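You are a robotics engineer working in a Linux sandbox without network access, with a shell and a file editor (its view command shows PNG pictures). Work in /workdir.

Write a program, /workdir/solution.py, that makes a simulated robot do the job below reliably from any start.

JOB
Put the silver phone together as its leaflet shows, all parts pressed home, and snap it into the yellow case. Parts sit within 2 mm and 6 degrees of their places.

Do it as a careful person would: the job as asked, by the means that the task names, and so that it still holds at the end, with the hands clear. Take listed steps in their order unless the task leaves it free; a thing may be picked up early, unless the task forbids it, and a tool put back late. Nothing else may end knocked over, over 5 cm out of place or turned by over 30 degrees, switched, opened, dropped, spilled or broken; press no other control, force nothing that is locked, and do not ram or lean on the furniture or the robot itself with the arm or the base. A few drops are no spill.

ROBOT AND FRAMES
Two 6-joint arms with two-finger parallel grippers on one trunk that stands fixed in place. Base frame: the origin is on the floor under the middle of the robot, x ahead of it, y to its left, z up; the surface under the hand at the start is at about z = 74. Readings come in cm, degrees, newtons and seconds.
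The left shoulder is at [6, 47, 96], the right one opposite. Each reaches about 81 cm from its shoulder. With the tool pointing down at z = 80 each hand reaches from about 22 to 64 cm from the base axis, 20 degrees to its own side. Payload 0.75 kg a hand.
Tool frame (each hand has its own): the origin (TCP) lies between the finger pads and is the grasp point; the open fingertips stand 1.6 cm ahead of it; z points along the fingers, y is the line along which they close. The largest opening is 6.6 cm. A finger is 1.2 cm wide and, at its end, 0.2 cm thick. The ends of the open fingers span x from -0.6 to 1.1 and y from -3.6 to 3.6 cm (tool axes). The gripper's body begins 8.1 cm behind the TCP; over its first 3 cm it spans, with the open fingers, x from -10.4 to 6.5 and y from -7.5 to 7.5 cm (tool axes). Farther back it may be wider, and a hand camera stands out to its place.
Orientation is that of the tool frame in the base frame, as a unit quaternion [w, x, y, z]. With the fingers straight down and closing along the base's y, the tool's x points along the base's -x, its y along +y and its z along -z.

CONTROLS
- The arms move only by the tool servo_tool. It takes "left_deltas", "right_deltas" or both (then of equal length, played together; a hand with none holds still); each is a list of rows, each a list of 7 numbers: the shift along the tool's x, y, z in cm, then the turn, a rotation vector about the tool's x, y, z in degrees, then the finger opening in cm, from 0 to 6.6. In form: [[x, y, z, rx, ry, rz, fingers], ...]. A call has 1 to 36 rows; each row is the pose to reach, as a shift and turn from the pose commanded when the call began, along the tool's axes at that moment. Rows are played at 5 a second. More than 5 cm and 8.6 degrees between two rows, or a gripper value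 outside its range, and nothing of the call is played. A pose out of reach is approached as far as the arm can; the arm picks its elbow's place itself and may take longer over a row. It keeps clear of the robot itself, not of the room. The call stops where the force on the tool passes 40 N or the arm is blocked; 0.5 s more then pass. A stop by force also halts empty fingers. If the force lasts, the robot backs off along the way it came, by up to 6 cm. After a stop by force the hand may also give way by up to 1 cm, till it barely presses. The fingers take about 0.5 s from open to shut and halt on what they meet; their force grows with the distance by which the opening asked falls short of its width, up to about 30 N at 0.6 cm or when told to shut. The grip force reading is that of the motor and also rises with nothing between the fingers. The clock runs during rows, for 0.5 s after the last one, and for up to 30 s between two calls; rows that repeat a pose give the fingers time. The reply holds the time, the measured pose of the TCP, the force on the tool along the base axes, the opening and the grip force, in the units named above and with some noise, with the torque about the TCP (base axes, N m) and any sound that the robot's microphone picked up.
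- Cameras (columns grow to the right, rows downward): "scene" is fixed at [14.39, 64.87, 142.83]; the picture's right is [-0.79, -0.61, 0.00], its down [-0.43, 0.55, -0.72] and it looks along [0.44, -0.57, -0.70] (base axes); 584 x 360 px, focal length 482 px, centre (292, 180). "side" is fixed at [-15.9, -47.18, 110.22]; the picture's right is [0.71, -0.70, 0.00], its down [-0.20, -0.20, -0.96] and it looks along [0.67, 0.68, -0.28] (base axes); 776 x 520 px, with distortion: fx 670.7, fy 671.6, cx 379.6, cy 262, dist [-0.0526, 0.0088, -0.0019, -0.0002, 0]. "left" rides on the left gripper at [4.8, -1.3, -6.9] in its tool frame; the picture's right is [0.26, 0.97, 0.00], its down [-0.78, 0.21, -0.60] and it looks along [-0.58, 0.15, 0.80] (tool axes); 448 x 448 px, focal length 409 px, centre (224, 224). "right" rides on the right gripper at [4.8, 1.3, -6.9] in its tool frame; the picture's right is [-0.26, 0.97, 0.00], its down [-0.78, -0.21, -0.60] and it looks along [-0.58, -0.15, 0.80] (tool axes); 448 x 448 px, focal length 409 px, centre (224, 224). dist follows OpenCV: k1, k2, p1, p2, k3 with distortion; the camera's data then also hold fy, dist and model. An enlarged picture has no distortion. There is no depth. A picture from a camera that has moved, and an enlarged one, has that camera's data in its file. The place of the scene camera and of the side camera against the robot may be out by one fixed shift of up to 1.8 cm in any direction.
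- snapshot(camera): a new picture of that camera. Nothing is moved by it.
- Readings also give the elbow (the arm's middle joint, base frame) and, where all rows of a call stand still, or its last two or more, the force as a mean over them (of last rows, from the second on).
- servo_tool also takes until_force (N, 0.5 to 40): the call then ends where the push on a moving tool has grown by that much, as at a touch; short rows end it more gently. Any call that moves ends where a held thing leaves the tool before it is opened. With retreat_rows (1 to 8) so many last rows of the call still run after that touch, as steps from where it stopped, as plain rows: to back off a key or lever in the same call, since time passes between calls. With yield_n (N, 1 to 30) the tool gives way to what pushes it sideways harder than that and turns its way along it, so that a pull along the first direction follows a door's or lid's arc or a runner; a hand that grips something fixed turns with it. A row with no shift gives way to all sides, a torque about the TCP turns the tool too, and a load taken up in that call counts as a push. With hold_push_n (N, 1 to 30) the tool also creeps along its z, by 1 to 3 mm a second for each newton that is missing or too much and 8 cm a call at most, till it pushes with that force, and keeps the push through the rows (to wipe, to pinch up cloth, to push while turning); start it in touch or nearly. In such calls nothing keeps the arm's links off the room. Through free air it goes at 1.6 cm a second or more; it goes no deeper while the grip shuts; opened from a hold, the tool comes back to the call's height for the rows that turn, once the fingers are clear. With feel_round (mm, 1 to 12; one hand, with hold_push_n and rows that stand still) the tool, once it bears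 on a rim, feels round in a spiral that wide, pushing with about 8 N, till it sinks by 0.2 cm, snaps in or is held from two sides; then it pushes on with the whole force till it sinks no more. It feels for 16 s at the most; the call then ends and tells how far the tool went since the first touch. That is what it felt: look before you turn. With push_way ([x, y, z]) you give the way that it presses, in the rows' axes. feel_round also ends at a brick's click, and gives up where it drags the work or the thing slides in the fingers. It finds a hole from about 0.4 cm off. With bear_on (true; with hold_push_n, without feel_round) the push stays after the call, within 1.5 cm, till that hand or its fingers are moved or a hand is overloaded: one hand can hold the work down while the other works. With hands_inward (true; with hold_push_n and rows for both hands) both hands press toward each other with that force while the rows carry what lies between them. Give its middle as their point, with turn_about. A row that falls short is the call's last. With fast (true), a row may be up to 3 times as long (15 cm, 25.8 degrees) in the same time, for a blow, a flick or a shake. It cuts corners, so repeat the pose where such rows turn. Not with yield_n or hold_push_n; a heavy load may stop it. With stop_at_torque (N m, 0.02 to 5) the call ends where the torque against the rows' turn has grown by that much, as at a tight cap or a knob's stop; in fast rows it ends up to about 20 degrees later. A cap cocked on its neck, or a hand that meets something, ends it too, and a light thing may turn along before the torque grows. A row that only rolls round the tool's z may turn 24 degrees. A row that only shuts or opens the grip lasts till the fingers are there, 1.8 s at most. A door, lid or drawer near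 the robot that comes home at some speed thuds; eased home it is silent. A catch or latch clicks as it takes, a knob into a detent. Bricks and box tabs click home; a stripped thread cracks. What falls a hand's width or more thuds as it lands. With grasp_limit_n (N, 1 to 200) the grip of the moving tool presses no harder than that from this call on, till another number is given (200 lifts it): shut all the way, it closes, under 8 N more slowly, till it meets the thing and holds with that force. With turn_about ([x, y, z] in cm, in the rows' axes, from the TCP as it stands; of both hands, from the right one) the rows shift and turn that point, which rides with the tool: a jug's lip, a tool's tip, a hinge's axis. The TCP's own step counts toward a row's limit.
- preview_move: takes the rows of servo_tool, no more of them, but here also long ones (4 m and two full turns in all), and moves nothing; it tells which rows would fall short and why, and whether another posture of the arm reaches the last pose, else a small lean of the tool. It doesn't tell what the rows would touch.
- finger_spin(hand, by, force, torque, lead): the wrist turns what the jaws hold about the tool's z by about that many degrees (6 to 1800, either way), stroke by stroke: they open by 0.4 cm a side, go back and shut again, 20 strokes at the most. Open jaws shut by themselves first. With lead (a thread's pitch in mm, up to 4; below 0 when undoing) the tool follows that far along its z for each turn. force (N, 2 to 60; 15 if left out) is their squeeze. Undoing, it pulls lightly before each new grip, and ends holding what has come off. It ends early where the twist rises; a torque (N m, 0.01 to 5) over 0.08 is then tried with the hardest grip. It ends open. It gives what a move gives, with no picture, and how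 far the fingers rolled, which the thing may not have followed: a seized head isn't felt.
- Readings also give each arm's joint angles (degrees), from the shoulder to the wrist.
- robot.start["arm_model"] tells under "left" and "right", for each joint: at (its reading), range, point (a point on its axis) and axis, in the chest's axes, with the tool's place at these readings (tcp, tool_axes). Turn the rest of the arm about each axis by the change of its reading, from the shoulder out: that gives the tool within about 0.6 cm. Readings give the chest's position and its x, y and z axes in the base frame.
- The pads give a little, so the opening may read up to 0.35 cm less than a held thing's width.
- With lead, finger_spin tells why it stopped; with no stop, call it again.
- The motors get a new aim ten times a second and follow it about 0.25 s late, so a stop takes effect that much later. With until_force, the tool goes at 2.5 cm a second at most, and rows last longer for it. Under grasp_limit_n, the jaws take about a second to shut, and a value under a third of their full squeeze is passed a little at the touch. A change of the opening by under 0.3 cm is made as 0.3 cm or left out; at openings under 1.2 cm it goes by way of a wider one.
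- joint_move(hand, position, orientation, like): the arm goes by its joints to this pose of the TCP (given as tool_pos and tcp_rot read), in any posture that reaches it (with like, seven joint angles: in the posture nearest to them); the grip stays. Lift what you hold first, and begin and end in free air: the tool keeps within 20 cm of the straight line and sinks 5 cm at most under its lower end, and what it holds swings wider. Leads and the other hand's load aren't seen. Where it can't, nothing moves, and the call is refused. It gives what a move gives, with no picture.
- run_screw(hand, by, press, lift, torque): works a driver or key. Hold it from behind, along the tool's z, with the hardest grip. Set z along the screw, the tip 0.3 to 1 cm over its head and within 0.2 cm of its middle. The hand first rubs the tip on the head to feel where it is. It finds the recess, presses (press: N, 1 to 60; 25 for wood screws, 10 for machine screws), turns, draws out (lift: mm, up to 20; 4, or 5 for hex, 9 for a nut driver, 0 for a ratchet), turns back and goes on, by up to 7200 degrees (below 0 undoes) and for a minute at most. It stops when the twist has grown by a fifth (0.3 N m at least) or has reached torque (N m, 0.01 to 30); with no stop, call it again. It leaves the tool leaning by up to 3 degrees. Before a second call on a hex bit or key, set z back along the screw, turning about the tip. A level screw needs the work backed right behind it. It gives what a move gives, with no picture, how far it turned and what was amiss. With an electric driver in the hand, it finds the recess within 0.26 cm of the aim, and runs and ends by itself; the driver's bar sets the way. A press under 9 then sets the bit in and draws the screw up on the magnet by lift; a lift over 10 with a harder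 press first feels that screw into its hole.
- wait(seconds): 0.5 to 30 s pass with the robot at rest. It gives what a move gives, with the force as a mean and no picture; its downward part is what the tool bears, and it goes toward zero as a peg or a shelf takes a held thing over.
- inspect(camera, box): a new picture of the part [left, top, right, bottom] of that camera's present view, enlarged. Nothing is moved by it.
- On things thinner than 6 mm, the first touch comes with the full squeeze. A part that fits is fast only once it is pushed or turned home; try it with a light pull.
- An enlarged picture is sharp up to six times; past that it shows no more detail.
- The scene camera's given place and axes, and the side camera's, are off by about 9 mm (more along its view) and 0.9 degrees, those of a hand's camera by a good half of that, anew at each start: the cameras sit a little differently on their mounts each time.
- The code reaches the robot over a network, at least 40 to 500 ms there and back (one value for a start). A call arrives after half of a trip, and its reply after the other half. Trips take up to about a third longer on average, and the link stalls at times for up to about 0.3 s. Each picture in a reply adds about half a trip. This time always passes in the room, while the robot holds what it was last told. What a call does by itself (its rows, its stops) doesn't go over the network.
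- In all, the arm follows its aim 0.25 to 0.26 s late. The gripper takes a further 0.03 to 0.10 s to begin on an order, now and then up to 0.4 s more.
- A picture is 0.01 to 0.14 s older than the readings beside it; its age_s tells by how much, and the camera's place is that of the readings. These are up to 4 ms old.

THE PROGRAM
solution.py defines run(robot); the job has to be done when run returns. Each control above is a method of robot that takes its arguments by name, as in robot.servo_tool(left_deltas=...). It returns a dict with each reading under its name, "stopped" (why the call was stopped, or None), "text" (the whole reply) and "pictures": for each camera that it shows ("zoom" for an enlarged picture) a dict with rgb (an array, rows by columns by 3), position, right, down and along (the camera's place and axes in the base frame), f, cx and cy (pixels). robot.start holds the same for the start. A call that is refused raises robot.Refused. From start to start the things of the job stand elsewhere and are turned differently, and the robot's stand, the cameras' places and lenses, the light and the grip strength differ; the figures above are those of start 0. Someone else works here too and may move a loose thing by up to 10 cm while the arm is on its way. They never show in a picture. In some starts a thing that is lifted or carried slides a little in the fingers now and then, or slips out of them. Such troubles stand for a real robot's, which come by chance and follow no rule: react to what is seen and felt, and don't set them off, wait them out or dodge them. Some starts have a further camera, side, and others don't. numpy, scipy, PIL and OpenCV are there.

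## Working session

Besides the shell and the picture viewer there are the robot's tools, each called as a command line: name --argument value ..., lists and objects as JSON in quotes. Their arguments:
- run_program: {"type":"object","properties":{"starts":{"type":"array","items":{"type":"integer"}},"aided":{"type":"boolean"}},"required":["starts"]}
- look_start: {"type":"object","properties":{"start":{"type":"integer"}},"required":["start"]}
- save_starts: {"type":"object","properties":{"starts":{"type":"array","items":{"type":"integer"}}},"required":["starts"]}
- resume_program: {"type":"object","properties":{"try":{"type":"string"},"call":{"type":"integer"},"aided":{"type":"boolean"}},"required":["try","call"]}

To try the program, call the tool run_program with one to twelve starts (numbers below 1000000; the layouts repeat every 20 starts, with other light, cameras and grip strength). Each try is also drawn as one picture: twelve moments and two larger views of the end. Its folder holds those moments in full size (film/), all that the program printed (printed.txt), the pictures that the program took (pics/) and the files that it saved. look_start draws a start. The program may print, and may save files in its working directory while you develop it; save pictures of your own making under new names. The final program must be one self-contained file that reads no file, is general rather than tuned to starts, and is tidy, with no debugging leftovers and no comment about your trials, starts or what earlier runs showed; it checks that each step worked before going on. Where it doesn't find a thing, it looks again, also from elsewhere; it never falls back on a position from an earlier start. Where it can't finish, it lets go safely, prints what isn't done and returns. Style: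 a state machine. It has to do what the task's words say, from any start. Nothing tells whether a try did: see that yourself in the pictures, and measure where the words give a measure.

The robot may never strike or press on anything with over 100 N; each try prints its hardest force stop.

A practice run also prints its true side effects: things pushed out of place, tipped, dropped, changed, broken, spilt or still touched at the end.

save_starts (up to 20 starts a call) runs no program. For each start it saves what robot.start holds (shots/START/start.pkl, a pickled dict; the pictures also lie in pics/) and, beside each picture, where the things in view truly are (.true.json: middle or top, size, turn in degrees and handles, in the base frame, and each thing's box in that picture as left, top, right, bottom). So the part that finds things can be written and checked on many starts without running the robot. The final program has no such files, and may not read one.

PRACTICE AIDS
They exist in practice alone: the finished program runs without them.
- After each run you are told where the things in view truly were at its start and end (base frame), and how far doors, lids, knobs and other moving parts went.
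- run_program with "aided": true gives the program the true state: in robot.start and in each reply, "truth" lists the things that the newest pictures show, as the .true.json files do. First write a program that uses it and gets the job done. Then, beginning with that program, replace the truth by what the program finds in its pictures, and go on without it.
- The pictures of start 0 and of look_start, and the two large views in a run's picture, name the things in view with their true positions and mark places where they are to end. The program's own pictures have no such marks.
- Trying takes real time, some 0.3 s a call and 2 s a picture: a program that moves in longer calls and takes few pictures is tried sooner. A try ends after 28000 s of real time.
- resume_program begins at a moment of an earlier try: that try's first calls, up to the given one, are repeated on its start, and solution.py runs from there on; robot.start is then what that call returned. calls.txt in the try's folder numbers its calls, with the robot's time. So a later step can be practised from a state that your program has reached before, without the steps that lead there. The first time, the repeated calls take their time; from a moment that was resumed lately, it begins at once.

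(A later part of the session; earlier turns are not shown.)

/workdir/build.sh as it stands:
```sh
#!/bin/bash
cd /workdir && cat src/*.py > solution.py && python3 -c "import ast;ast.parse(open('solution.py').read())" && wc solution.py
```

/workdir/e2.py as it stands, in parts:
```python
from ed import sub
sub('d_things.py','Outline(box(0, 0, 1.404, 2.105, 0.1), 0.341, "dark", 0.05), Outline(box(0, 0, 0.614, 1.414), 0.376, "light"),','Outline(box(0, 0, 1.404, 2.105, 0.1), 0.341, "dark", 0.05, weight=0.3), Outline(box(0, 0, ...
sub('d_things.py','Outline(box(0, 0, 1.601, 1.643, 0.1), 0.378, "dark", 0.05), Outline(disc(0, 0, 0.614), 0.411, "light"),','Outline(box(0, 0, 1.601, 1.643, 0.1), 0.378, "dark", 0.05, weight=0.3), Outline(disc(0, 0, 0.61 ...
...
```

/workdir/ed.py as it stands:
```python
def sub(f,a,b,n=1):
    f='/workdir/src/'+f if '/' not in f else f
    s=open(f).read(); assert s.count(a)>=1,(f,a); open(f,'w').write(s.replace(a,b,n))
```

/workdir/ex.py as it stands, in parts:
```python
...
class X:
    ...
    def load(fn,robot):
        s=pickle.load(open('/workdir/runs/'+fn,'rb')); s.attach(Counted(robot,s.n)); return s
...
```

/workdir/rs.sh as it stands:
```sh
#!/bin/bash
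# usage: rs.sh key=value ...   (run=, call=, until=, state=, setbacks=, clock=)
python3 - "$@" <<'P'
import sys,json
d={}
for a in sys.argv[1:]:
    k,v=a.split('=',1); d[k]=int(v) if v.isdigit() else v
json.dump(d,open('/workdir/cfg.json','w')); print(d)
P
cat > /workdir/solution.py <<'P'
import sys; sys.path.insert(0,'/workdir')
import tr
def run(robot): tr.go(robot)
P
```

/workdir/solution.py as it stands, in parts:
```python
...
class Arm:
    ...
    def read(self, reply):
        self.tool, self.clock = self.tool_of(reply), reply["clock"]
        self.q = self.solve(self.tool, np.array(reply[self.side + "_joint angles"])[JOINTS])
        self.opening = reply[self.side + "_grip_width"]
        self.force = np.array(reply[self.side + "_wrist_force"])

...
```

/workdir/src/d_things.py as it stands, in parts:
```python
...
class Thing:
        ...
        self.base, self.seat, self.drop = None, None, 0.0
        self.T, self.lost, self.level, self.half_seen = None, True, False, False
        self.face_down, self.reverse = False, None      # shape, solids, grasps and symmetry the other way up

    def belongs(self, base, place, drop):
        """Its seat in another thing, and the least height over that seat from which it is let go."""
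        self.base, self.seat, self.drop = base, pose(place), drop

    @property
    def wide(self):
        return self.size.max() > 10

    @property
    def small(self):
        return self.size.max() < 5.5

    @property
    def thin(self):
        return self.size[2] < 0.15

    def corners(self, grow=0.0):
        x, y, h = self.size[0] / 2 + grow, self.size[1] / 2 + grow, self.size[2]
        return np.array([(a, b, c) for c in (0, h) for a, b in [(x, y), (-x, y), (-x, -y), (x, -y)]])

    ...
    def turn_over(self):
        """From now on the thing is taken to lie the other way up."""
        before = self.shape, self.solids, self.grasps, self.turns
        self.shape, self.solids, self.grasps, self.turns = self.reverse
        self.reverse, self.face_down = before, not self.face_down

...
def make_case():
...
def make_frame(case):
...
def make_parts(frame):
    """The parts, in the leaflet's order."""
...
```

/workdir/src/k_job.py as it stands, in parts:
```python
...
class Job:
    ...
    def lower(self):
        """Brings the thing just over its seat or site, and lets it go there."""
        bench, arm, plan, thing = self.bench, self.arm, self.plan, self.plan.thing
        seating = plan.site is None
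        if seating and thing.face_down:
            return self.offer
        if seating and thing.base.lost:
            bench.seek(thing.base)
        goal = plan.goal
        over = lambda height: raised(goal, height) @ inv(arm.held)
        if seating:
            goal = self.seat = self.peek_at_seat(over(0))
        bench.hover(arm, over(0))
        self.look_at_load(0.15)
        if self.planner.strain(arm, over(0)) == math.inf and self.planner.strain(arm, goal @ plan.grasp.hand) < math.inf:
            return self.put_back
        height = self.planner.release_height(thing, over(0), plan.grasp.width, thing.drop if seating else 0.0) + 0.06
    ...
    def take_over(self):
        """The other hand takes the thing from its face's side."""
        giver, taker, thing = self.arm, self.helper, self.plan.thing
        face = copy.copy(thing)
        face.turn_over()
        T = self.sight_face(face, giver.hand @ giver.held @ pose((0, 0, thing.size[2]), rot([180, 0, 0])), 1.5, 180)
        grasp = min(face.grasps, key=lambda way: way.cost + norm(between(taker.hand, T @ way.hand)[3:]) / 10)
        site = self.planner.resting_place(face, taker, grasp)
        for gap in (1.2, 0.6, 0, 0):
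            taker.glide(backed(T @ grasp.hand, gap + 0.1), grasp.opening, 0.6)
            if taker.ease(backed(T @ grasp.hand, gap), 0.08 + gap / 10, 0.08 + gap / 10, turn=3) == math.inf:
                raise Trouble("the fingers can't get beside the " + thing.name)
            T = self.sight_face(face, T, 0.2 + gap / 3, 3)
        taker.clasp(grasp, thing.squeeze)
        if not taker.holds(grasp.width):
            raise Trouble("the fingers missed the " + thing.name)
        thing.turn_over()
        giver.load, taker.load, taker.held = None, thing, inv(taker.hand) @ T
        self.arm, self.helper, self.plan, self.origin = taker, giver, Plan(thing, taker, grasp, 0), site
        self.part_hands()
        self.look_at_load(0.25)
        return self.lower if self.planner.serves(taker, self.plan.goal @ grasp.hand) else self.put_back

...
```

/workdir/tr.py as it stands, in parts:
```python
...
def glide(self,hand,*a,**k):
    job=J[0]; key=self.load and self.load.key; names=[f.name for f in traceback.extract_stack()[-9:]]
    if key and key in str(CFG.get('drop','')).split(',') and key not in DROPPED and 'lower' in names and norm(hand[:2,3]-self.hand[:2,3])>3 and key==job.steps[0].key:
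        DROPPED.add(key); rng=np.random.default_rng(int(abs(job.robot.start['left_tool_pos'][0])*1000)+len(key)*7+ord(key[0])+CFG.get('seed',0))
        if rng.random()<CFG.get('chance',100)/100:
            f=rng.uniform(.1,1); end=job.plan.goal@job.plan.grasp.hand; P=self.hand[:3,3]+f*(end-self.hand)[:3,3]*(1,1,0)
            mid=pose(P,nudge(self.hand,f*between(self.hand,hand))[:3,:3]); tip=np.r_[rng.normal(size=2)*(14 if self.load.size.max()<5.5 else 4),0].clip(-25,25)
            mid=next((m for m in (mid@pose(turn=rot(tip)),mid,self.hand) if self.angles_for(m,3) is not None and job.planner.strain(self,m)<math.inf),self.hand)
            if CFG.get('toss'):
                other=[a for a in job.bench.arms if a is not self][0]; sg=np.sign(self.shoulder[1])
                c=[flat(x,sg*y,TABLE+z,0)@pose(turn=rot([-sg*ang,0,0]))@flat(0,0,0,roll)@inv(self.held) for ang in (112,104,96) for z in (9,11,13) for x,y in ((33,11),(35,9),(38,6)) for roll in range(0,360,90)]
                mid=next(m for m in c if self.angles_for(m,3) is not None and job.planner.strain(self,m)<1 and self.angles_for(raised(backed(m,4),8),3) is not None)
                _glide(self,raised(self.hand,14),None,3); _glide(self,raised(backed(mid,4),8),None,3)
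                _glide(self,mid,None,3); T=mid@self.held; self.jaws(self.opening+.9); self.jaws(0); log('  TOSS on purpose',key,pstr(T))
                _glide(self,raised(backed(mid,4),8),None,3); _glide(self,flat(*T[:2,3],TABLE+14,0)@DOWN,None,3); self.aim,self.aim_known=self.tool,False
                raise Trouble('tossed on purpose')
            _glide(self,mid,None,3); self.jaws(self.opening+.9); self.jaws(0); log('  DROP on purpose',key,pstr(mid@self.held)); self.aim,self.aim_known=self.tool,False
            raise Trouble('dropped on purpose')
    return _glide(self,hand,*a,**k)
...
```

```bash
cd /workdir && PYTHONPATH=. python3 - <<'P'
from ed import sub
sub('d_things.py','''    def corners(self, grow=0.0):''','''    @property
    def square(self):
        return abs(self.size[0] - self.size[1]) < 0.1

    def corners(self, grow=0.0):''')
sub('k_job.py','''            return self.offer
''','''            return self.offer
        if seating and thing.half_seen:
            return self.put_back
''')
sub('k_job.py','''        thing.turn_over()
        giver.load''','''        thing.turn_over()
        thing.half_seen = thing.square      # its sides can't be told apart against the fingers
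        giver.load''')
P
cat > patch.py <<'P'
_b=job.bench
if not hasattr(job,'stray'): job.stray=None
if not hasattr(job,'brushed'): job.brushed=[]
_c=make_case(); _f=make_frame(_c); _new={t.key:t for t in make_parts(_f)}
for _t in _b.parts:
    if not _t.face_down: _t.reverse=_new[_t.key].reverse
P
python3 - <<'P'
import sys; sys.path.insert(0,'/workdir')
from dev import *
import tr
job,_,_=pickle.load(open('runs/082_start118/ck_336.pkl','rb'))
print(sorted(vars(job))); print(sorted(vars(job.planner)), sorted(vars(job.bench)), sorted(vars(job.bench.chart)), sorted(vars(job.bench.arms[0])), sorted(vars(job.steps[0])))
P
cat src/h_chart.py | head -30
```

```text
['arm', 'bench', 'brushed', 'flush', 'fumbles', 'helper', 'lie', 'missing', 'origin', 'plan', 'planner', 'pressings', 'robot', 'seat', 'seat_brought', 'setbacks', 'slides', 'steps']
['bench', 'shunned'] ['area', 'arms', 'battery', 'boards', 'case', 'chart', 'frame', 'loose', 'map', 'pad', 'parts', 'risers'] ['bare', 'low', 'shade', 'skylines'] ['aim', 'aim_known', 'axes', 'berth', 'clock', 'errors', 'force', 'given_mount', 'grip', 'held', 'home', 'home_tool', 'lens', 'limits', 'load', 'mount', 'opening', 'parked', 'pivots', 'q', 'robot', 'shoulder', 'side', 'snaps', 'tool'] ['T', 'base', 'blocks', 'drop', 'face_down', 'grasps', 'half_seen', 'key', 'level', 'lost', 'name', 'outlines', 'reverse', 'seat', 'shape', 'size', 'slack', 'snaps', 'solids', 'spacing', 'squeeze', 'turns']


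# ---------------------------------------------------------------- the table, and what else stands on it

CELL = 0.5      # the pitch of a grid over the table
GRID = np.mgrid[12:80:CELL, -60:60:CELL].transpose(1, 2, 0)
TALL = 20.0             # how high a strange thing is taken to stand
LEAFLET_SLOPE = 1.3     # the leaflet is a white card that leans back
BERTHS = {0: 4, 1: 2, 2: 0.8, 3.5: 0.12}      # the cost of each point of a hand that comes within so many cm of them
HULL = np.array([(x, y * side, z) for side in (1, -1) for x, y, z in [(0, 3.6, 0), (0, 6, -5), (6.5, 2, -8.5)] + [
    (x, y, z) for z in (-9.7, -15) for x, y in [(6.5, 3), (2.5, 8), (-2.5, 8), (-6.2, 3), (-10.8, 2), (0, 4)]]])


def cells_in(*outlines):
    cells = np.zeros(GRID.shape[:2], np.uint8)
    for outline in outlines:
        cv2.fillConvexPoly(cells, np.round((outline - GRID[0, 0])[:, ::-1] / CELL * 16).astype(np.int32), 1, shift=4)
    return cells > 0


def at_spots(values, spots):
    cells = np.round((spots - GRID[0, 0]) / CELL).astype(int).clip(0, np.array(GRID.shape[:2]) - 1)
    return values[cells[..., 0], cells[..., 1]]


def reshaped(values, how, radius):
    size = 2 * round(radius / CELL) + 1
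    kernel = cv2.getStructuringElement(cv2.MORPH_ELLIPSE, (size, size))
    return cv2.morphologyEx(values.astype(np.float32), how, kernel).astype(values.dtype)
```

```bash
cd /workdir && ./rs.sh run=x calls=082_start118:336,082_start125:326,082_start126:350,082_start127:350,082_start124:346,082_start119:346 drop=speaker toss=1 steps=1
```

```text
{'run': 'x', 'calls': '082_start118:336,082_start125:326,082_start126:350,082_start127:350,082_start124:346,082_start119:346', 'drop': 'speaker', 'toss': 1, 'steps': 1}
```

resume_program --try "082_start118" --call 336 --aided true

```text
start 118: the program ran to its end; ended at 524 s after 0 calls; force stops 0; side effects: none; picture: runs/100_start118/film.png
truly, at the start (base frame, cm): yellow phone case middle [51.1, 1.8, 74.4], turned -87.0 degrees; earpiece speaker middle [37.1, 32.4, 75.5], turned -32.0 degrees; square loudspeaker middle [32.9, -17.4, 75.5], turned -102.0 degrees; vibration motor middle [33.0, -22.9, 75.5], turned -10.0 degrees; silver phone frame middle [38.4, 0.6, 74.3], turned -78.0 degrees; green logic board middle [38.3, 19.3, 75.4], turned -122.0 degrees; steel shield lid middle [42.4, 23.2, 75.4], turned -108.0 degrees; camera module middle [44.7, 27.6, 75.5], turned -131.0 degrees; blue charging board middle [32.9, -11.9, 75.5], turned -82.0 degrees; slim red battery middle [50.0, 31.0, 74.5], turned 169.0 degrees; black touch screen middle [41.4, -17.4, 75.4], turned -93.0 degrees; square parts board middle [37.9, -17.4, 74.6], turned -90.0 degrees; square parts board middle [37.7, 25.5, 74.6], turned -122.0 degrees; smartphone leaflet middle [68.9, 2.8, 87.3], turned -98.0 degrees
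truly, at the end (base frame, cm): yellow phone case middle [51.1, 1.8, 74.4], turned -87.0 degrees; earpiece speaker middle [28.7, 5.4, 74.3], turned -77.0 degrees; square loudspeaker middle [32.9, -17.4, 75.5], turned -102.0 degrees; vibration motor middle [30.5, -4.8, 74.3], turned -77.0 degrees; silver phone frame middle [31.1, 0.7, 74.3], turned -77.0 degrees; green logic board middle [30.4, 3.5, 74.3], turned -77.0 degrees; steel shield lid middle [30.3, 3.5, 74.5], turned -75.0 degrees; camera module middle [31.2, 6.0, 74.3], turned -77.0 degrees; blue charging board middle [32.0, -4.4, 74.3], turned -75.0 degrees; slim red battery middle [50.0, 31.0, 74.5], turned 169.0 degrees; black touch screen middle [41.4, -17.4, 75.4], turned -93.0 degrees; square parts board middle [37.9, -17.4, 74.6], turned -90.0 degrees; square parts board middle [37.7, 25.5, 74.6], turned -122.0 degrees; green lead middle [35.9, 55.5, 74.2]; smartphone leaflet middle [68.9, 2.8, 87.3], turned -98.0 degrees; green plug middle [47.1, 52.1, 74.5], turned -90.0 degrees
Pressed home: vibration motor
stopped by cfg
calls 336 pics 0 clock 524
```

```bash
cd /workdir && ./rs.sh run=x calls=082_start118:336,082_start125:326,082_start126:350,082_start127:350,082_start124:346,082_start119:346 drop=speaker toss=1 until=battery
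```

```text
{'run': 'x', 'calls': '082_start118:336,082_start125:326,082_start126:350,082_start127:350,082_start124:346,082_start119:346', 'drop': 'speaker', 'toss': 1, 'until': 'battery'}
```

resume_program --try "082_start118" --call 336 --aided true

```text
start 118: the program ran to its end; ended at 621 s after 58 calls; force stops 0; side effects: none; picture: runs/101_start118/film.png
truly, at the start (base frame, cm): yellow phone case middle [51.1, 1.8, 74.4], turned -87.0 degrees; earpiece speaker middle [37.1, 32.4, 75.5], turned -32.0 degrees; square loudspeaker middle [32.9, -17.4, 75.5], turned -102.0 degrees; vibration motor middle [33.0, -22.9, 75.5], turned -10.0 degrees; silver phone frame middle [38.4, 0.6, 74.3], turned -78.0 degrees; green logic board middle [38.3, 19.3, 75.4], turned -122.0 degrees; steel shield lid middle [42.4, 23.2, 75.4], turned -108.0 degrees; camera module middle [44.7, 27.6, 75.5], turned -131.0 degrees; blue charging board middle [32.9, -11.9, 75.5], turned -82.0 degrees; slim red battery middle [50.0, 31.0, 74.5], turned 169.0 degrees; black touch screen middle [41.4, -17.4, 75.4], turned -93.0 degrees; square parts board middle [37.9, -17.4, 74.6], turned -90.0 degrees; square parts board middle [37.7, 25.5, 74.6], turned -122.0 degrees; smartphone leaflet middle [68.9, 2.8, 87.3], turned -98.0 degrees
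truly, at the end (base frame, cm): yellow phone case middle [51.1, 1.8, 74.4], turned -87.0 degrees; earpiece speaker middle [28.7, 5.4, 74.3], turned -78.0 degrees; square loudspeaker middle [33.6, -4.1, 74.3], turned 103.0 degrees; vibration motor middle [30.4, -4.8, 74.3], turned -78.0 degrees; silver phone frame middle [31.0, 0.7, 74.3], turned -78.0 degrees; green logic board middle [30.4, 3.5, 74.3], turned -78.0 degrees; steel shield lid middle [30.3, 3.5, 74.5], turned -76.0 degrees; camera module middle [31.1, 6.0, 74.3], turned -77.0 degrees; blue charging board middle [31.9, -4.5, 74.3], turned -75.0 degrees; slim red battery middle [50.0, 31.0, 74.5], turned 169.0 degrees; black touch screen middle [41.4, -17.4, 75.4], turned -93.0 degrees; square parts board middle [37.9, -17.4, 74.6], turned -90.0 degrees; square parts board middle [37.7, 25.5, 74.6], turned -122.0 degrees; smartphone leaflet middle [68.9, 2.8, 87.3], turned -98.0 degrees; green lead middle [35.9, 55.5, 74.2]; green plug middle [47.1, 52.1, 74.5], turned -90.0 degrees
Pressed home: vibration motor
[360] lower speaker: Setback: tossed on purpose
Pressed home: loudspeaker
stopped by cfg
calls 394 pics 11 clock 621
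```

```bash
cd /workdir && grep -v "ease\|follow" runs/101_start118/log.txt | cut -c1-190 | head -40
```

```text
[336] t=524 NEXT_STEP motor
[336] t=524 CHOOSE speaker
  plan speaker right turn 0 at [-0.3   0.    0.09] lean 0 room 1.4 bite 0.29 cost 0.35 seat cpu 0.1
[336] t=524 GRASP speaker
  [339] see speaker s1.00 v1.00 (32.97,-17.81,75.35) yaw 77.9 tilt 0.1 moved [-0.   -0.03  0.05 -0.01 -0.06  0.06] true [32.9, -17.4] z[75.3, 75.7] yaw -102.0 tilt 0
  [341] see speaker s1.00 v1.00 (32.98,-17.84,75.35) yaw 77.9 tilt 0.0 moved [-0.03 -0.02  0.04 -0.03 -0.01  0.  ] true [32.9, -17.4] z[75.3, 75.7] yaw -102.0 tilt 0
  [349] clasp right width 1.64 opening 1.58 force 9.1
[349] t=542 LIFT speaker
  [352] held s1.00 v0.89 moved [-0.04 -0.    0.    0.22  0.07 -0.11] opening 1.58 (32.92,-17.93,77.47) yaw 77.8 tilt 0.4 true [32.9, -17.5] z[77.4, 77.9] yaw -102.0 tilt 0
[352] t=545 LOWER speaker
  TOSS on purpose speaker (33.00,-11.00,87.00) yaw 0.0 tilt 96.0
  TROUBLE tossed on purpose
[360] t=566 BACK_OFF speaker
[361] t=567 LOWER speaker
  [363] see frame s0.91 v0.58 (31.22,0.29,74.01) yaw -77.8 tilt 0.3 moved [-0.02 -0.02 -0.01  0.24  0.1  -0.03] true [31.1, 0.7] z[74.0, 74.6] yaw -77.0 tilt 0
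  [365] held s1.00 v0.89 moved [-0.01 -0.    0.02 -0.21  0.02 -0.11] opening 1.58 (33.73,-4.51,77.61) yaw -77.9 tilt 0.1 true [33.6, -4.1] z[77.6, 78.0] yaw 103.0 tilt 0
  [368] held s0.93 v0.88 moved [-0.    0.    0.01 -0.09 -0.08 -0.1 ] opening 1.58 (33.97,-4.28,74.87) yaw -78.1 tilt 0.7 true [33.8, -3.9] z[74.8, 75.3] yaw 103.0 tilt 1
[377] t=590 CHECK speaker
  [379] see frame s0.80 v0.27 (31.19,0.27,74.01) yaw -78.1 tilt 0.2 moved [-0.   -0.03 -0.01 -0.19  0.08 -0.36] true [31.0, 0.7] z[74.0, 74.6] yaw -78.0 tilt 0
  [379] see speaker s0.93 v1.00 (33.74,-4.48,74.25) yaw -77.9 tilt 0.7 moved [-0.   -0.05 -0.02  0.06  0.62  0.13] true [33.6, -4.1] z[74.2, 74.6] yaw 103.0 tilt 1
  [382] see frame s0.87 v0.49 (31.22,0.27,74.02) yaw -78.1 tilt 0.1 moved [ 0.01  0.02 -0.    0.   -0.04 -0.07] true [31.0, 0.7] z[74.0, 74.6] yaw -78.0 tilt 0
  [382] see speaker s0.99 v1.00 (33.77,-4.49,74.25) yaw -77.6 tilt 1.2 moved [0.01 0.01 0.01 0.06 0.51 0.43] true [33.6, -4.1] z[74.2, 74.6] yaw 103.0 tilt 1
  FUSED [-0.02 -0.02  0.14  0.25  0.67  0.22] [-0.01 -0.01  0.12  0.09  1.22  0.57] => [-0.01 -0.02  0.1   0.05  0.8   0.42] true [33.6, -4.1] z[74.2, 74.6] yaw 103.0 tilt 1
  LIE speaker [-0.01 -0.02  0.1   0.05  0.8   0.42] true tilt 1
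[382] t=600 PRESS speaker
  [388] bear 14 [-0.02 -0.03  0.01] low 0.00 [ 5.5  8.3 20.3]
[389] t=612 CHECK speaker
  [391] see frame s0.82 v0.32 (31.22,0.31,73.97) yaw -78.2 tilt 0.3 moved [-0.04  0.01 -0.05 -0.03  0.34 -0.04] true [31.0, 0.7] z[74.0, 74.6] yaw -78.0 tilt 0
  [391] see speaker s0.94 v1.00 (33.75,-4.46,74.10) yaw -78.0 tilt 1.6 moved [ 0.   -0.03  0.02  0.29  1.3   0.19] true [33.6, -4.1] z[74.1, 74.5] yaw 103.0 tilt 0
  [394] see frame s0.81 v0.25 (31.22,0.24,73.97) yaw -78.1 tilt 0.2 moved [ 0.04 -0.01 -0.05  0.16 -0.13  0.03] true [31.0, 0.7] z[74.0, 74.6] yaw -78.0 tilt 0
  [394] see speaker s0.87 v1.00 (33.75,-4.52,74.13) yaw -78.1 tilt 0.4 moved [ 0.01 -0.    0.03 -0.06 -1.66 -0.15] true [33.6, -4.1] z[74.1, 74.5] yaw 103.0 tilt 0
  FUSED [ 0.   -0.03  0.05  0.29  1.3   0.19] [-0.01 -0.03  0.03  0.19 -0.05  0.05] => [-0.01 -0.03  0.01  0.59  0.89  0.1 ] true [33.6, -4.1] z[74.1, 74.5] yaw 103.0 tilt 0
  LIE speaker [-0.01 -0.03  0.01  0.59  0.89  0.1 ] true tilt 0
[394] t=621 NEXT_STEP speaker
```

```bash
cd /workdir && sed -i "s|mid=next(m for m in c if self.angles_for(m,3) is not None and job.planner.strain(self,m)<1|mid=next(m for m in c if abs(m[2,1])<.3 and self.angles_for(m,3) is not None and job.planner.strain(self,m)<1|; s|for ang in (112,104,96) for z in (9,11,13)|for ang in (128,120,112,104,96) for z in (9,11,13,15)|" tr.py && grep -c "abs(m\[2,1\])<.3" tr.py
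```

```text
1
```

resume_program --try "082_start118" --call 336 --aided true

```text
start 118: the program ran to its end; ended at 693 s after 99 calls; force stops 0; side effects: none; picture: runs/102_start118/film.png
truly, at the start (base frame, cm): yellow phone case middle [51.1, 1.8, 74.4], turned -87.0 degrees; earpiece speaker middle [37.1, 32.4, 75.5], turned -32.0 degrees; square loudspeaker middle [32.9, -17.4, 75.5], turned -102.0 degrees; vibration motor middle [33.0, -22.9, 75.5], turned -10.0 degrees; silver phone frame middle [38.4, 0.6, 74.3], turned -78.0 degrees; green logic board middle [38.3, 19.3, 75.4], turned -122.0 degrees; steel shield lid middle [42.4, 23.2, 75.4], turned -108.0 degrees; camera module middle [44.7, 27.6, 75.5], turned -131.0 degrees; blue charging board middle [32.9, -11.9, 75.5], turned -82.0 degrees; slim red battery middle [50.0, 31.0, 74.5], turned 169.0 degrees; black touch screen middle [41.4, -17.4, 75.4], turned -93.0 degrees; square parts board middle [37.9, -17.4, 74.6], turned -90.0 degrees; square parts board middle [37.7, 25.5, 74.6], turned -122.0 degrees; smartphone leaflet middle [68.9, 2.8, 87.3], turned -98.0 degrees
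truly, at the end (base frame, cm): yellow phone case middle [51.1, 1.8, 74.4], turned -87.0 degrees; earpiece speaker middle [28.6, 5.4, 74.3], turned -77.0 degrees; square loudspeaker middle [33.7, -4.1, 74.3], turned 103.0 degrees; vibration motor middle [30.4, -4.8, 74.3], turned -78.0 degrees; silver phone frame middle [31.0, 0.6, 74.3], turned -77.0 degrees; green logic board middle [30.4, 3.5, 74.3], turned -77.0 degrees; steel shield lid middle [30.3, 3.5, 74.5], turned -75.0 degrees; camera module middle [31.1, 5.9, 74.3], turned -77.0 degrees; blue charging board middle [31.9, -4.5, 74.3], turned -75.0 degrees; slim red battery middle [50.0, 31.0, 74.5], turned 169.0 degrees; black touch screen middle [41.4, -17.4, 75.4], turned -93.0 degrees; square parts board middle [37.9, -17.4, 74.6], turned -90.0 degrees; square parts board middle [37.7, 25.5, 74.6], turned -122.0 degrees; smartphone leaflet middle [68.9, 2.8, 87.3], turned -98.0 degrees; green lead middle [35.9, 55.5, 74.2]; green plug middle [47.1, 52.1, 74.5], turned -90.0 degrees
Pressed home: vibration motor
[360] lower speaker: Setback: tossed on purpose
Not yet in its seat: loudspeaker
Pressed home: loudspeaker
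stopped by cfg
calls 435 pics 23 clock 693
```

```bash
cd /workdir && grep -v "ease\|follow\|see frame" runs/102_start118/log.txt | cut -c1-170 | sed -n 9,50p
```

```text
  [351] held s1.00 v0.89 moved [ 0.06 -0.   -0.01  0.64  0.03  0.19] opening 1.58 (32.92,-17.97,77.56) yaw 77.8 tilt 0.8 true [32.9, -17.6] z[77.5, 77.9] yaw -102.0 tilt 
[351] t=544 LOWER speaker
  [356] heard: thud
  TOSS on purpose speaker (35.00,-9.00,89.00) yaw 90.0 tilt 112.0
  TROUBLE tossed on purpose
[360] t=571 BACK_OFF speaker
[362] t=573 CHOOSE speaker
  plan speaker right turn 0 at [-0.3   0.    0.09] lean 0 room 1.4 bite 0.29 cost 0.35 seat cpu 0.0
[362] t=573 SEARCH speaker
  [365] pick_out speaker face [(1.0, [35.4, -13.0, 74.6], 0)]
  [365] see speaker s1.00 v1.00 (35.42,-13.03,74.58) yaw 131.7 tilt 0.3 moved [  0.13  -4.1  -13.23  -0.23   0.65 131.8 ] true [35.4, -12.6] z[74.5, 74.9] yaw -48.0 tilt 
[365] t=576 CHOOSE speaker
  plan speaker right turn 0 at [-0.3   0.    0.09] lean 0 room 1.4 bite 0.29 cost 0.35 seat cpu 0.1
[365] t=576 GRASP speaker
  [367] see speaker s1.00 v1.00 (35.47,-13.00,74.56) yaw 131.8 tilt 0.0 moved [ 0.01 -0.02  0.09 -0.01 -0.01 -0.  ] true [35.4, -12.6] z[74.5, 74.9] yaw -48.0 tilt 0
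  [369] see speaker s1.00 v1.00 (35.48,-13.00,74.55) yaw 131.7 tilt 0.0 moved [-0.01 -0.01  0.07 -0.    0.03 -0.04] true [35.4, -12.6] z[74.5, 74.9] yaw -48.0 tilt 0
  [374] clasp right width 1.64 opening 1.58 force 9.5
[374] t=589 LIFT speaker
  [377] held s1.00 v0.89 moved [-0.03 -0.   -0.01  0.23 -0.13  0.08] opening 1.58 (35.44,-13.16,77.43) yaw 131.7 tilt 0.8 true [35.4, -12.7] z[77.4, 77.8] yaw -48.0 tilt 
[377] t=592 LOWER speaker
  [382] held s1.00 v0.89 moved [ 0.   -0.   -0.01 -0.06  0.05 -0.07] opening 1.58 (33.73,-4.56,77.57) yaw -77.7 tilt 0.2 true [33.6, -4.1] z[77.6, 78.0] yaw 103.0 tilt 0
  [385] held s0.99 v0.88 moved [-0.   -0.    0.01 -0.12  0.2  -0.03] opening 1.58 (33.90,-4.47,74.76) yaw -77.6 tilt 0.3 true [33.7, -4.0] z[74.7, 75.2] yaw 103.0 tilt 0
[390] t=614 CHECK speaker
  [392] see speaker s0.92 v1.00 (33.79,-4.47,74.30) yaw -77.6 tilt 1.2 moved [ 0.02 -0.07 -0.01 -1.28 -0.11  0.11] true [33.7, -4.1] z[74.3, 74.7] yaw 103.0 tilt 1
  [395] see speaker s0.98 v1.00 (33.78,-4.49,74.32) yaw -77.6 tilt 1.6 moved [ 0.   -0.    0.   -0.36  0.47  0.11] true [33.7, -4.1] z[74.3, 74.7] yaw 103.0 tilt 1
  FUSED [-0.   -0.05  0.2  -1.08 -0.2   0.21] [ 0.   -0.06  0.18 -1.68  0.35  0.26] => [ 0.01 -0.06  0.18 -1.49 -0.04  0.2 ] true [33.7, -4.1] z[74.3, 74.7] yaw 103.0 til
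  LIE speaker [ 0.01 -0.06  0.18 -1.49 -0.04  0.2 ] true tilt 1
[395] t=624 SET_RIGHT speaker
  plan speaker right turn 0 at [-0.    0.4   0.18] lean 0 room 0.4 bite 0.25 cost 2.19 seat cpu 0.0
[395] t=624 GRASP speaker
[415] t=654 SLIDE speaker
[419] t=664 CHECK speaker
  [421] see speaker s0.86 v1.00 (33.79,-4.55,74.23) yaw -78.9 tilt 2.1 moved [-0.02  0.07  0.1  -1.61 -1.08 -0.7 ] true [33.7, -4.1] z[74.2, 74.7] yaw 103.0 tilt 2
  [424] see speaker s0.96 v1.00 (33.81,-4.52,74.29) yaw -77.9 tilt 2.0 moved [-0.02  0.02  0.04  0.03  1.36  0.84] true [33.7, -4.1] z[74.2, 74.7] yaw 103.0 tilt 2
  FUSED [ 0.03  0.03  0.14 -1.63 -1.13 -0.89] [ 0.01  0.03  0.17 -1.93  0.76  0.06] => [ 0.01  0.03  0.17 -1.75  0.18 -0.17] true [33.7, -4.1] z[74.2, 74.7] yaw 103.0 til
  LIE speaker [ 0.01  0.03  0.17 -1.75  0.18 -0.17] true tilt 2
[424] t=674 PRESS speaker
  [429] bear 14 [ 0.06 -0.    0.02] low 0.00 [ 4.9  6.8 21.4]
[430] t=684 CHECK speaker
  [432] see speaker s1.00 v1.00 (33.77,-4.47,74.11) yaw -77.7 tilt 1.3 moved [ 0.   -0.01  0.04 -0.4   0.94  0.21] true [33.7, -4.1] z[74.1, 74.5] yaw 103.0 tilt 0
  [435] see speaker s0.90 v1.00 (33.78,-4.49,74.12) yaw -77.9 tilt 1.1 moved [ 0.    0.01  0.03  1.53 -1.31 -0.2 ] true [33.7, -4.1] z[74.1, 74.5] yaw 103.0 tilt 0
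  FUSED [ 0.   -0.01  0.07 -0.4   0.94  0.21] [-0.02  0.01  0.03  1.04 -0.11  0.01] => [-0.02  0.    0.01  0.59  0.73  0.04] true [33.7, -4.1] z[74.1, 74.5] yaw 103.0 til
```

```bash
cd /workdir && sed -i "s|                mid=next(m for m in c if abs(m\[2,1\])<.3|                rng.shuffle(c) if CFG.get('seed') else None\n                mid=next(m for m in c if abs(m[2,1])<.3|" tr.py && ./rs.sh run=082_start118 call=336 drop=speaker toss=1 until=battery seed=1
```

```text
{'run': '082_start118', 'call': 336, 'drop': 'speaker', 'toss': 1, 'until': 'battery', 'seed': 1}
```

resume_program --try "082_start118" --call 336 --aided true

```text
start 118: the program ran to its end; ended at 799 s after 175 calls; force stops 0; side effects: none; picture: runs/103_start118/film.png
truly, at the start (base frame, cm): yellow phone case middle [51.1, 1.8, 74.4], turned -87.0 degrees; earpiece speaker middle [37.1, 32.4, 75.5], turned -32.0 degrees; square loudspeaker middle [32.9, -17.4, 75.5], turned -102.0 degrees; vibration motor middle [33.0, -22.9, 75.5], turned -10.0 degrees; silver phone frame middle [38.4, 0.6, 74.3], turned -78.0 degrees; green logic board middle [38.3, 19.3, 75.4], turned -122.0 degrees; steel shield lid middle [42.4, 23.2, 75.4], turned -108.0 degrees; camera module middle [44.7, 27.6, 75.5], turned -131.0 degrees; blue charging board middle [32.9, -11.9, 75.5], turned -82.0 degrees; slim red battery middle [50.0, 31.0, 74.5], turned 169.0 degrees; black touch screen middle [41.4, -17.4, 75.4], turned -93.0 degrees; square parts board middle [37.9, -17.4, 74.6], turned -90.0 degrees; square parts board middle [37.7, 25.5, 74.6], turned -122.0 degrees; smartphone leaflet middle [68.9, 2.8, 87.3], turned -98.0 degrees
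truly, at the end (base frame, cm): yellow phone case middle [51.1, 1.8, 74.4], turned -87.0 degrees; earpiece speaker middle [28.4, 6.1, 74.3], turned -73.0 degrees; square loudspeaker middle [34.1, -3.0, 74.3], turned -73.0 degrees; vibration motor middle [30.9, -3.9, 74.3], turned -73.0 degrees; silver phone frame middle [31.1, 1.6, 74.3], turned -73.0 degrees; green logic board middle [30.2, 4.3, 74.3], turned -73.0 degrees; steel shield lid middle [30.2, 4.3, 74.5], turned -71.0 degrees; camera module middle [30.8, 6.8, 74.3], turned -73.0 degrees; blue charging board middle [32.4, -3.5, 74.3], turned -71.0 degrees; slim red battery middle [50.0, 31.0, 74.5], turned 169.0 degrees; black touch screen middle [41.4, -17.4, 75.4], turned -93.0 degrees; square parts board middle [37.9, -17.4, 74.6], turned -90.0 degrees; square parts board middle [37.7, 25.5, 74.6], turned -122.0 degrees; smartphone leaflet middle [68.9, 2.8, 87.3], turned -98.0 degrees; green lead middle [35.9, 55.5, 74.2]; green plug middle [47.1, 52.1, 74.5], turned -90.0 degrees
Pressed home: vibration motor
[361] lower speaker: Setback: tossed on purpose
[379] grasp speaker: Setback: the loudspeaker isn't where it was
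Brushing over the spot where it may stand: loudspeaker
Pressed home: loudspeaker
stopped by cfg
calls 511 pics 53 clock 799
```

```bash
cd /workdir && grep -v "ease\|follow\|see frame\|FUSED" runs/103_start118/log.txt | cut -c1-185 | sed -n 10,75p
```

```text
[352] t=545 LOWER speaker
  [357] heard: thud
  TOSS on purpose speaker (35.00,-9.00,87.00) yaw 90.0 tilt 96.0
  TROUBLE tossed on purpose
[361] t=569 BACK_OFF speaker
[363] t=571 CHOOSE speaker
  plan speaker right turn 0 at [-0.3   0.    0.09] lean 0 room 1.4 bite 0.29 cost 0.35 seat cpu 0.0
[363] t=571 SEARCH speaker
  [369] pick_out speaker face [(0.48, [28.7, 1.4, 75.8], 5), (0.42, [31.8, -5.3, 75.1], 9), (0.43, [31.9, -5.3, 75.1], 9), (0.35, [30.3, -5.5, 75.3], 12)]
  [370] pick_out speaker back [(0.9, [30.2, -5.5, 75.3], 10, False)]
  [376] pick_out speaker face [(0.35, [30.6, -5.4, 74.7], 2), (0.5, [32.1, -5.7, 75.4], 3), (0.36, [29.0, 2.4, 74.7], 4), (0.45, [32.1, -5.7, 75.4], 3)]
  [377] pick_out speaker back [(0.96, [35.2, -6.0, 74.7], 13, True)]
  [377] see speaker s0.96 v1.00 (35.16,-5.97,74.66) yaw -83.7 tilt 12.6 moved [ -0.14   3.05 -13.1   13.33  -4.08 -83.4 ] true [35.0, -5.4] z[74.0, 75.2] yaw 103.0 tilt 148
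[377] t=580 CHOOSE speaker
  plan speaker right turn 90 at [-0.    0.    0.13] lean 0 room 1.4 bite 0.27 cost 0.54 seat cpu 0.0
[377] t=580 GRASP speaker
  measure failed speaker 0.42 1.0 true [35.0, -5.4] z[74.0, 75.2] yaw 103.0 tilt 148
  TROUBLE the loudspeaker isn't where it was
[379] t=586 BACK_OFF speaker
[379] t=586 CHOOSE speaker
  plan speaker right turn 90 at [-0.    0.    0.13] lean 0 room 1.4 bite 0.27 cost 0.54 seat cpu 0.0
[379] t=586 SEARCH speaker
  [385] pick_out speaker face [(0.39, [30.3, -5.3, 75.0], 12), (0.38, [31.8, -5.7, 75.4], 2), (0.43, [32.3, -5.3, 74.0], 11), (0.38, [28.6, 2.1, 75.6], 4)]
  [386] pick_out speaker back [(1.0, [35.1, -5.7, 74.4], 32, True)]
  [386] see speaker s1.00 v1.00 (35.05,-5.75,74.42) yaw -77.9 tilt 32.0 moved [ -0.21  -0.13  -0.24 -13.26  27.06   2.36] true [35.0, -5.4] z[74.0, 75.2] yaw 103.0 tilt 148
[386] t=590 CHOOSE speaker
  plan speaker right turn 90 at [-0.    0.    0.13] lean 0 room 1.4 bite 0.27 cost 0.54 seat cpu 0.0
[386] t=590 TOPPLE speaker
[395] t=610 SEARCH speaker
  [401] pick_out speaker face [(0.43, [28.7, 2.0, 75.7], 7), (0.5, [32.1, -4.5, 75.8], 12), (0.41, [32.0, -4.5, 76.0], 3), (0.38, [30.8, -4.4, 74.8], 10)]
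  [402] pick_out speaker back [(0.99, [35.5, -4.6, 74.4], 32, True)]
  [402] see speaker s0.99 v1.00 (35.54,-4.58,74.42) yaw -74.5 tilt 31.7 moved [-0.89  0.72 -0.55 -2.   -0.3   2.85] true [35.5, -4.3] z[74.0, 75.2] yaw 106.0 tilt 148
[402] t=613 CHOOSE speaker
  plan speaker right turn 90 at [-0.    0.    0.32] lean 12 room 0.3 bite 0.15 cost 19.93 seat cpu 0.1
[402] t=613 GRASP speaker
  [404] see speaker s0.99 v1.00 (35.55,-4.53,74.45) yaw -74.2 tilt 32.3 moved [-0.05  0.03 -0.    0.05  0.56  0.24] true [35.5, -4.3] z[74.0, 75.2] yaw 106.0 tilt 148
  [406] see speaker s0.83 v1.00 (35.56,-4.54,74.47) yaw -74.3 tilt 32.1 moved [-0.    0.01  0.02 -0.13 -0.36 -0.1 ] true [35.5, -4.3] z[74.0, 75.2] yaw 106.0 tilt 148
  [417] clasp right width 1.60 opening 1.52 force 8.7
[417] t=635 LIFT speaker
  [420] held s0.98 v0.55 moved [-0.    0.02 -0.01 -0.7   0.59  0.18] opening 1.52 (35.44,-4.57,77.77) yaw -73.4 tilt 32.8 true [35.4, -4.3] z[77.3, 78.5] yaw 106.0 tilt 148
[420] t=638 LOWER speaker
[420] t=638 OFFER speaker
[427] t=658 TAKE_OVER speaker
  [428] face [ 0.05  0.06  0.07  1.28 -0.25 87.38] in hand [ -0.06  -0.06   3.93  -0.51   0.41 -87.09]
  [430] face [-0.04 -0.03 -0.01 -0.21 -0.69  1.97] in hand [ -0.01  -0.25   1.39  -0.23  -0.44 -92.  ]
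  [434] face [-0.01  0.02  0.    0.18  0.23 -1.14] in hand [  0.03  -0.05   0.73  -0.02   0.02 -88.55]
  [439] face [-0.02 -0.03  0.01 -0.2   0.21 -0.23] in hand [ -0.01  -0.06   0.09   0.33  -0.19 -89.91]
  [441] face [-0.    0.04  0.01  0.03 -0.17  0.54] in hand [  0.09  -0.01   0.1   -0.19  -0.15 -90.61]
  [443] clasp left width 1.60 opening 1.58 force 8.3
  [449] held s0.95 v0.88 moved [ 0.04 -0.01  0.    0.02  0.41 -0.95] opening 1.58 (38.10,-0.44,86.34) yaw 87.3 tilt 89.5 true [38.0, 0.1] z[85.6, 87.2] yaw -180.0 tilt 90
   grip None
  [453] held s0.93 v0.88 moved [-0.    0.02  0.01  0.08  0.25 -0.66] opening 1.58 (38.16,7.74,92.09) yaw 89.4 tilt 0.7 true [37.9, 8.1] z[92.1, 92.5] yaw -178.0 tilt 1
[453] t=696 PUT_BACK speaker
[460] t=716 CHOOSE speaker
  plan speaker left turn -90 at [-0.    0.    0.09] lean 0 room 1.4 bite 0.29 cost 0.00 seat cpu 0.0
[460] t=716 SEARCH speaker
  [464] pick_out speaker face [(1.0, [31.8, 10.5, 74.1], 0)]
  [464] see speaker s1.00 v1.00 (31.77,10.51,74.08) yaw 16.5 tilt 0.2 moved [ 0.07  0.26 -0.07 -0.12  0.17 90.79] true [31.5, 10.9] z[74.0, 74.4] yaw 17.0 tilt 0
[464] t=722 CHOOSE speaker
  plan speaker left turn 0 at [-0.3   0.    0.15] lean -12 room 1.4 bite 0.29 cost 1.26 seat cpu 0.0
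[464] t=722 GRASP speaker
  [466] see speaker s1.00 v1.00 (31.74,10.49,74.04) yaw 16.4 tilt 0.1 moved [-0.05  0.02  0.04  0.05  0.04 -0.14] true [31.5, 10.9] z[74.0, 74.4] yaw 17.0 tilt 0
  [468] see speaker s0.97 v1.00 (31.75,10.49,74.03) yaw 16.5 tilt 0.1 moved [-0.02 -0.    0.03 -0.03  0.1   0.01] true [31.5, 10.9] z[74.0, 74.4] yaw 17.0 tilt 0
  [472] clasp left width 1.64 opening 1.58 force 8.9
[472] t=735 LIFT speaker
  [475] held s1.00 v0.88 moved [ 0.03  0.    0.01 -0.42  0.01  0.4 ] opening 1.58 (31.59,10.45,77.52) yaw 16.7 tilt 0.8 true [31.4, 10.8] z[77.5, 77.9] yaw 17.0 tilt 1
```

```bash
cd /workdir && rm -f patch.py && ./build.sh && python3 -c "import ast;ast.parse(open('solution.py').read())" && diff old/solution_099.py solution.py; cp solution.py old/solution_104.py
```

```text
  2215  14828 118028 solution.py
502a503,506
>     @property
>     def square(self):
>         return abs(self.size[0] - self.size[1]) < 0.1
> 
1993a1998,1999
>         if seating and thing.half_seen:
>             return self.put_back
2060a2067
>         thing.half_seen = thing.square      # its sides can't be told apart against the fingers
```

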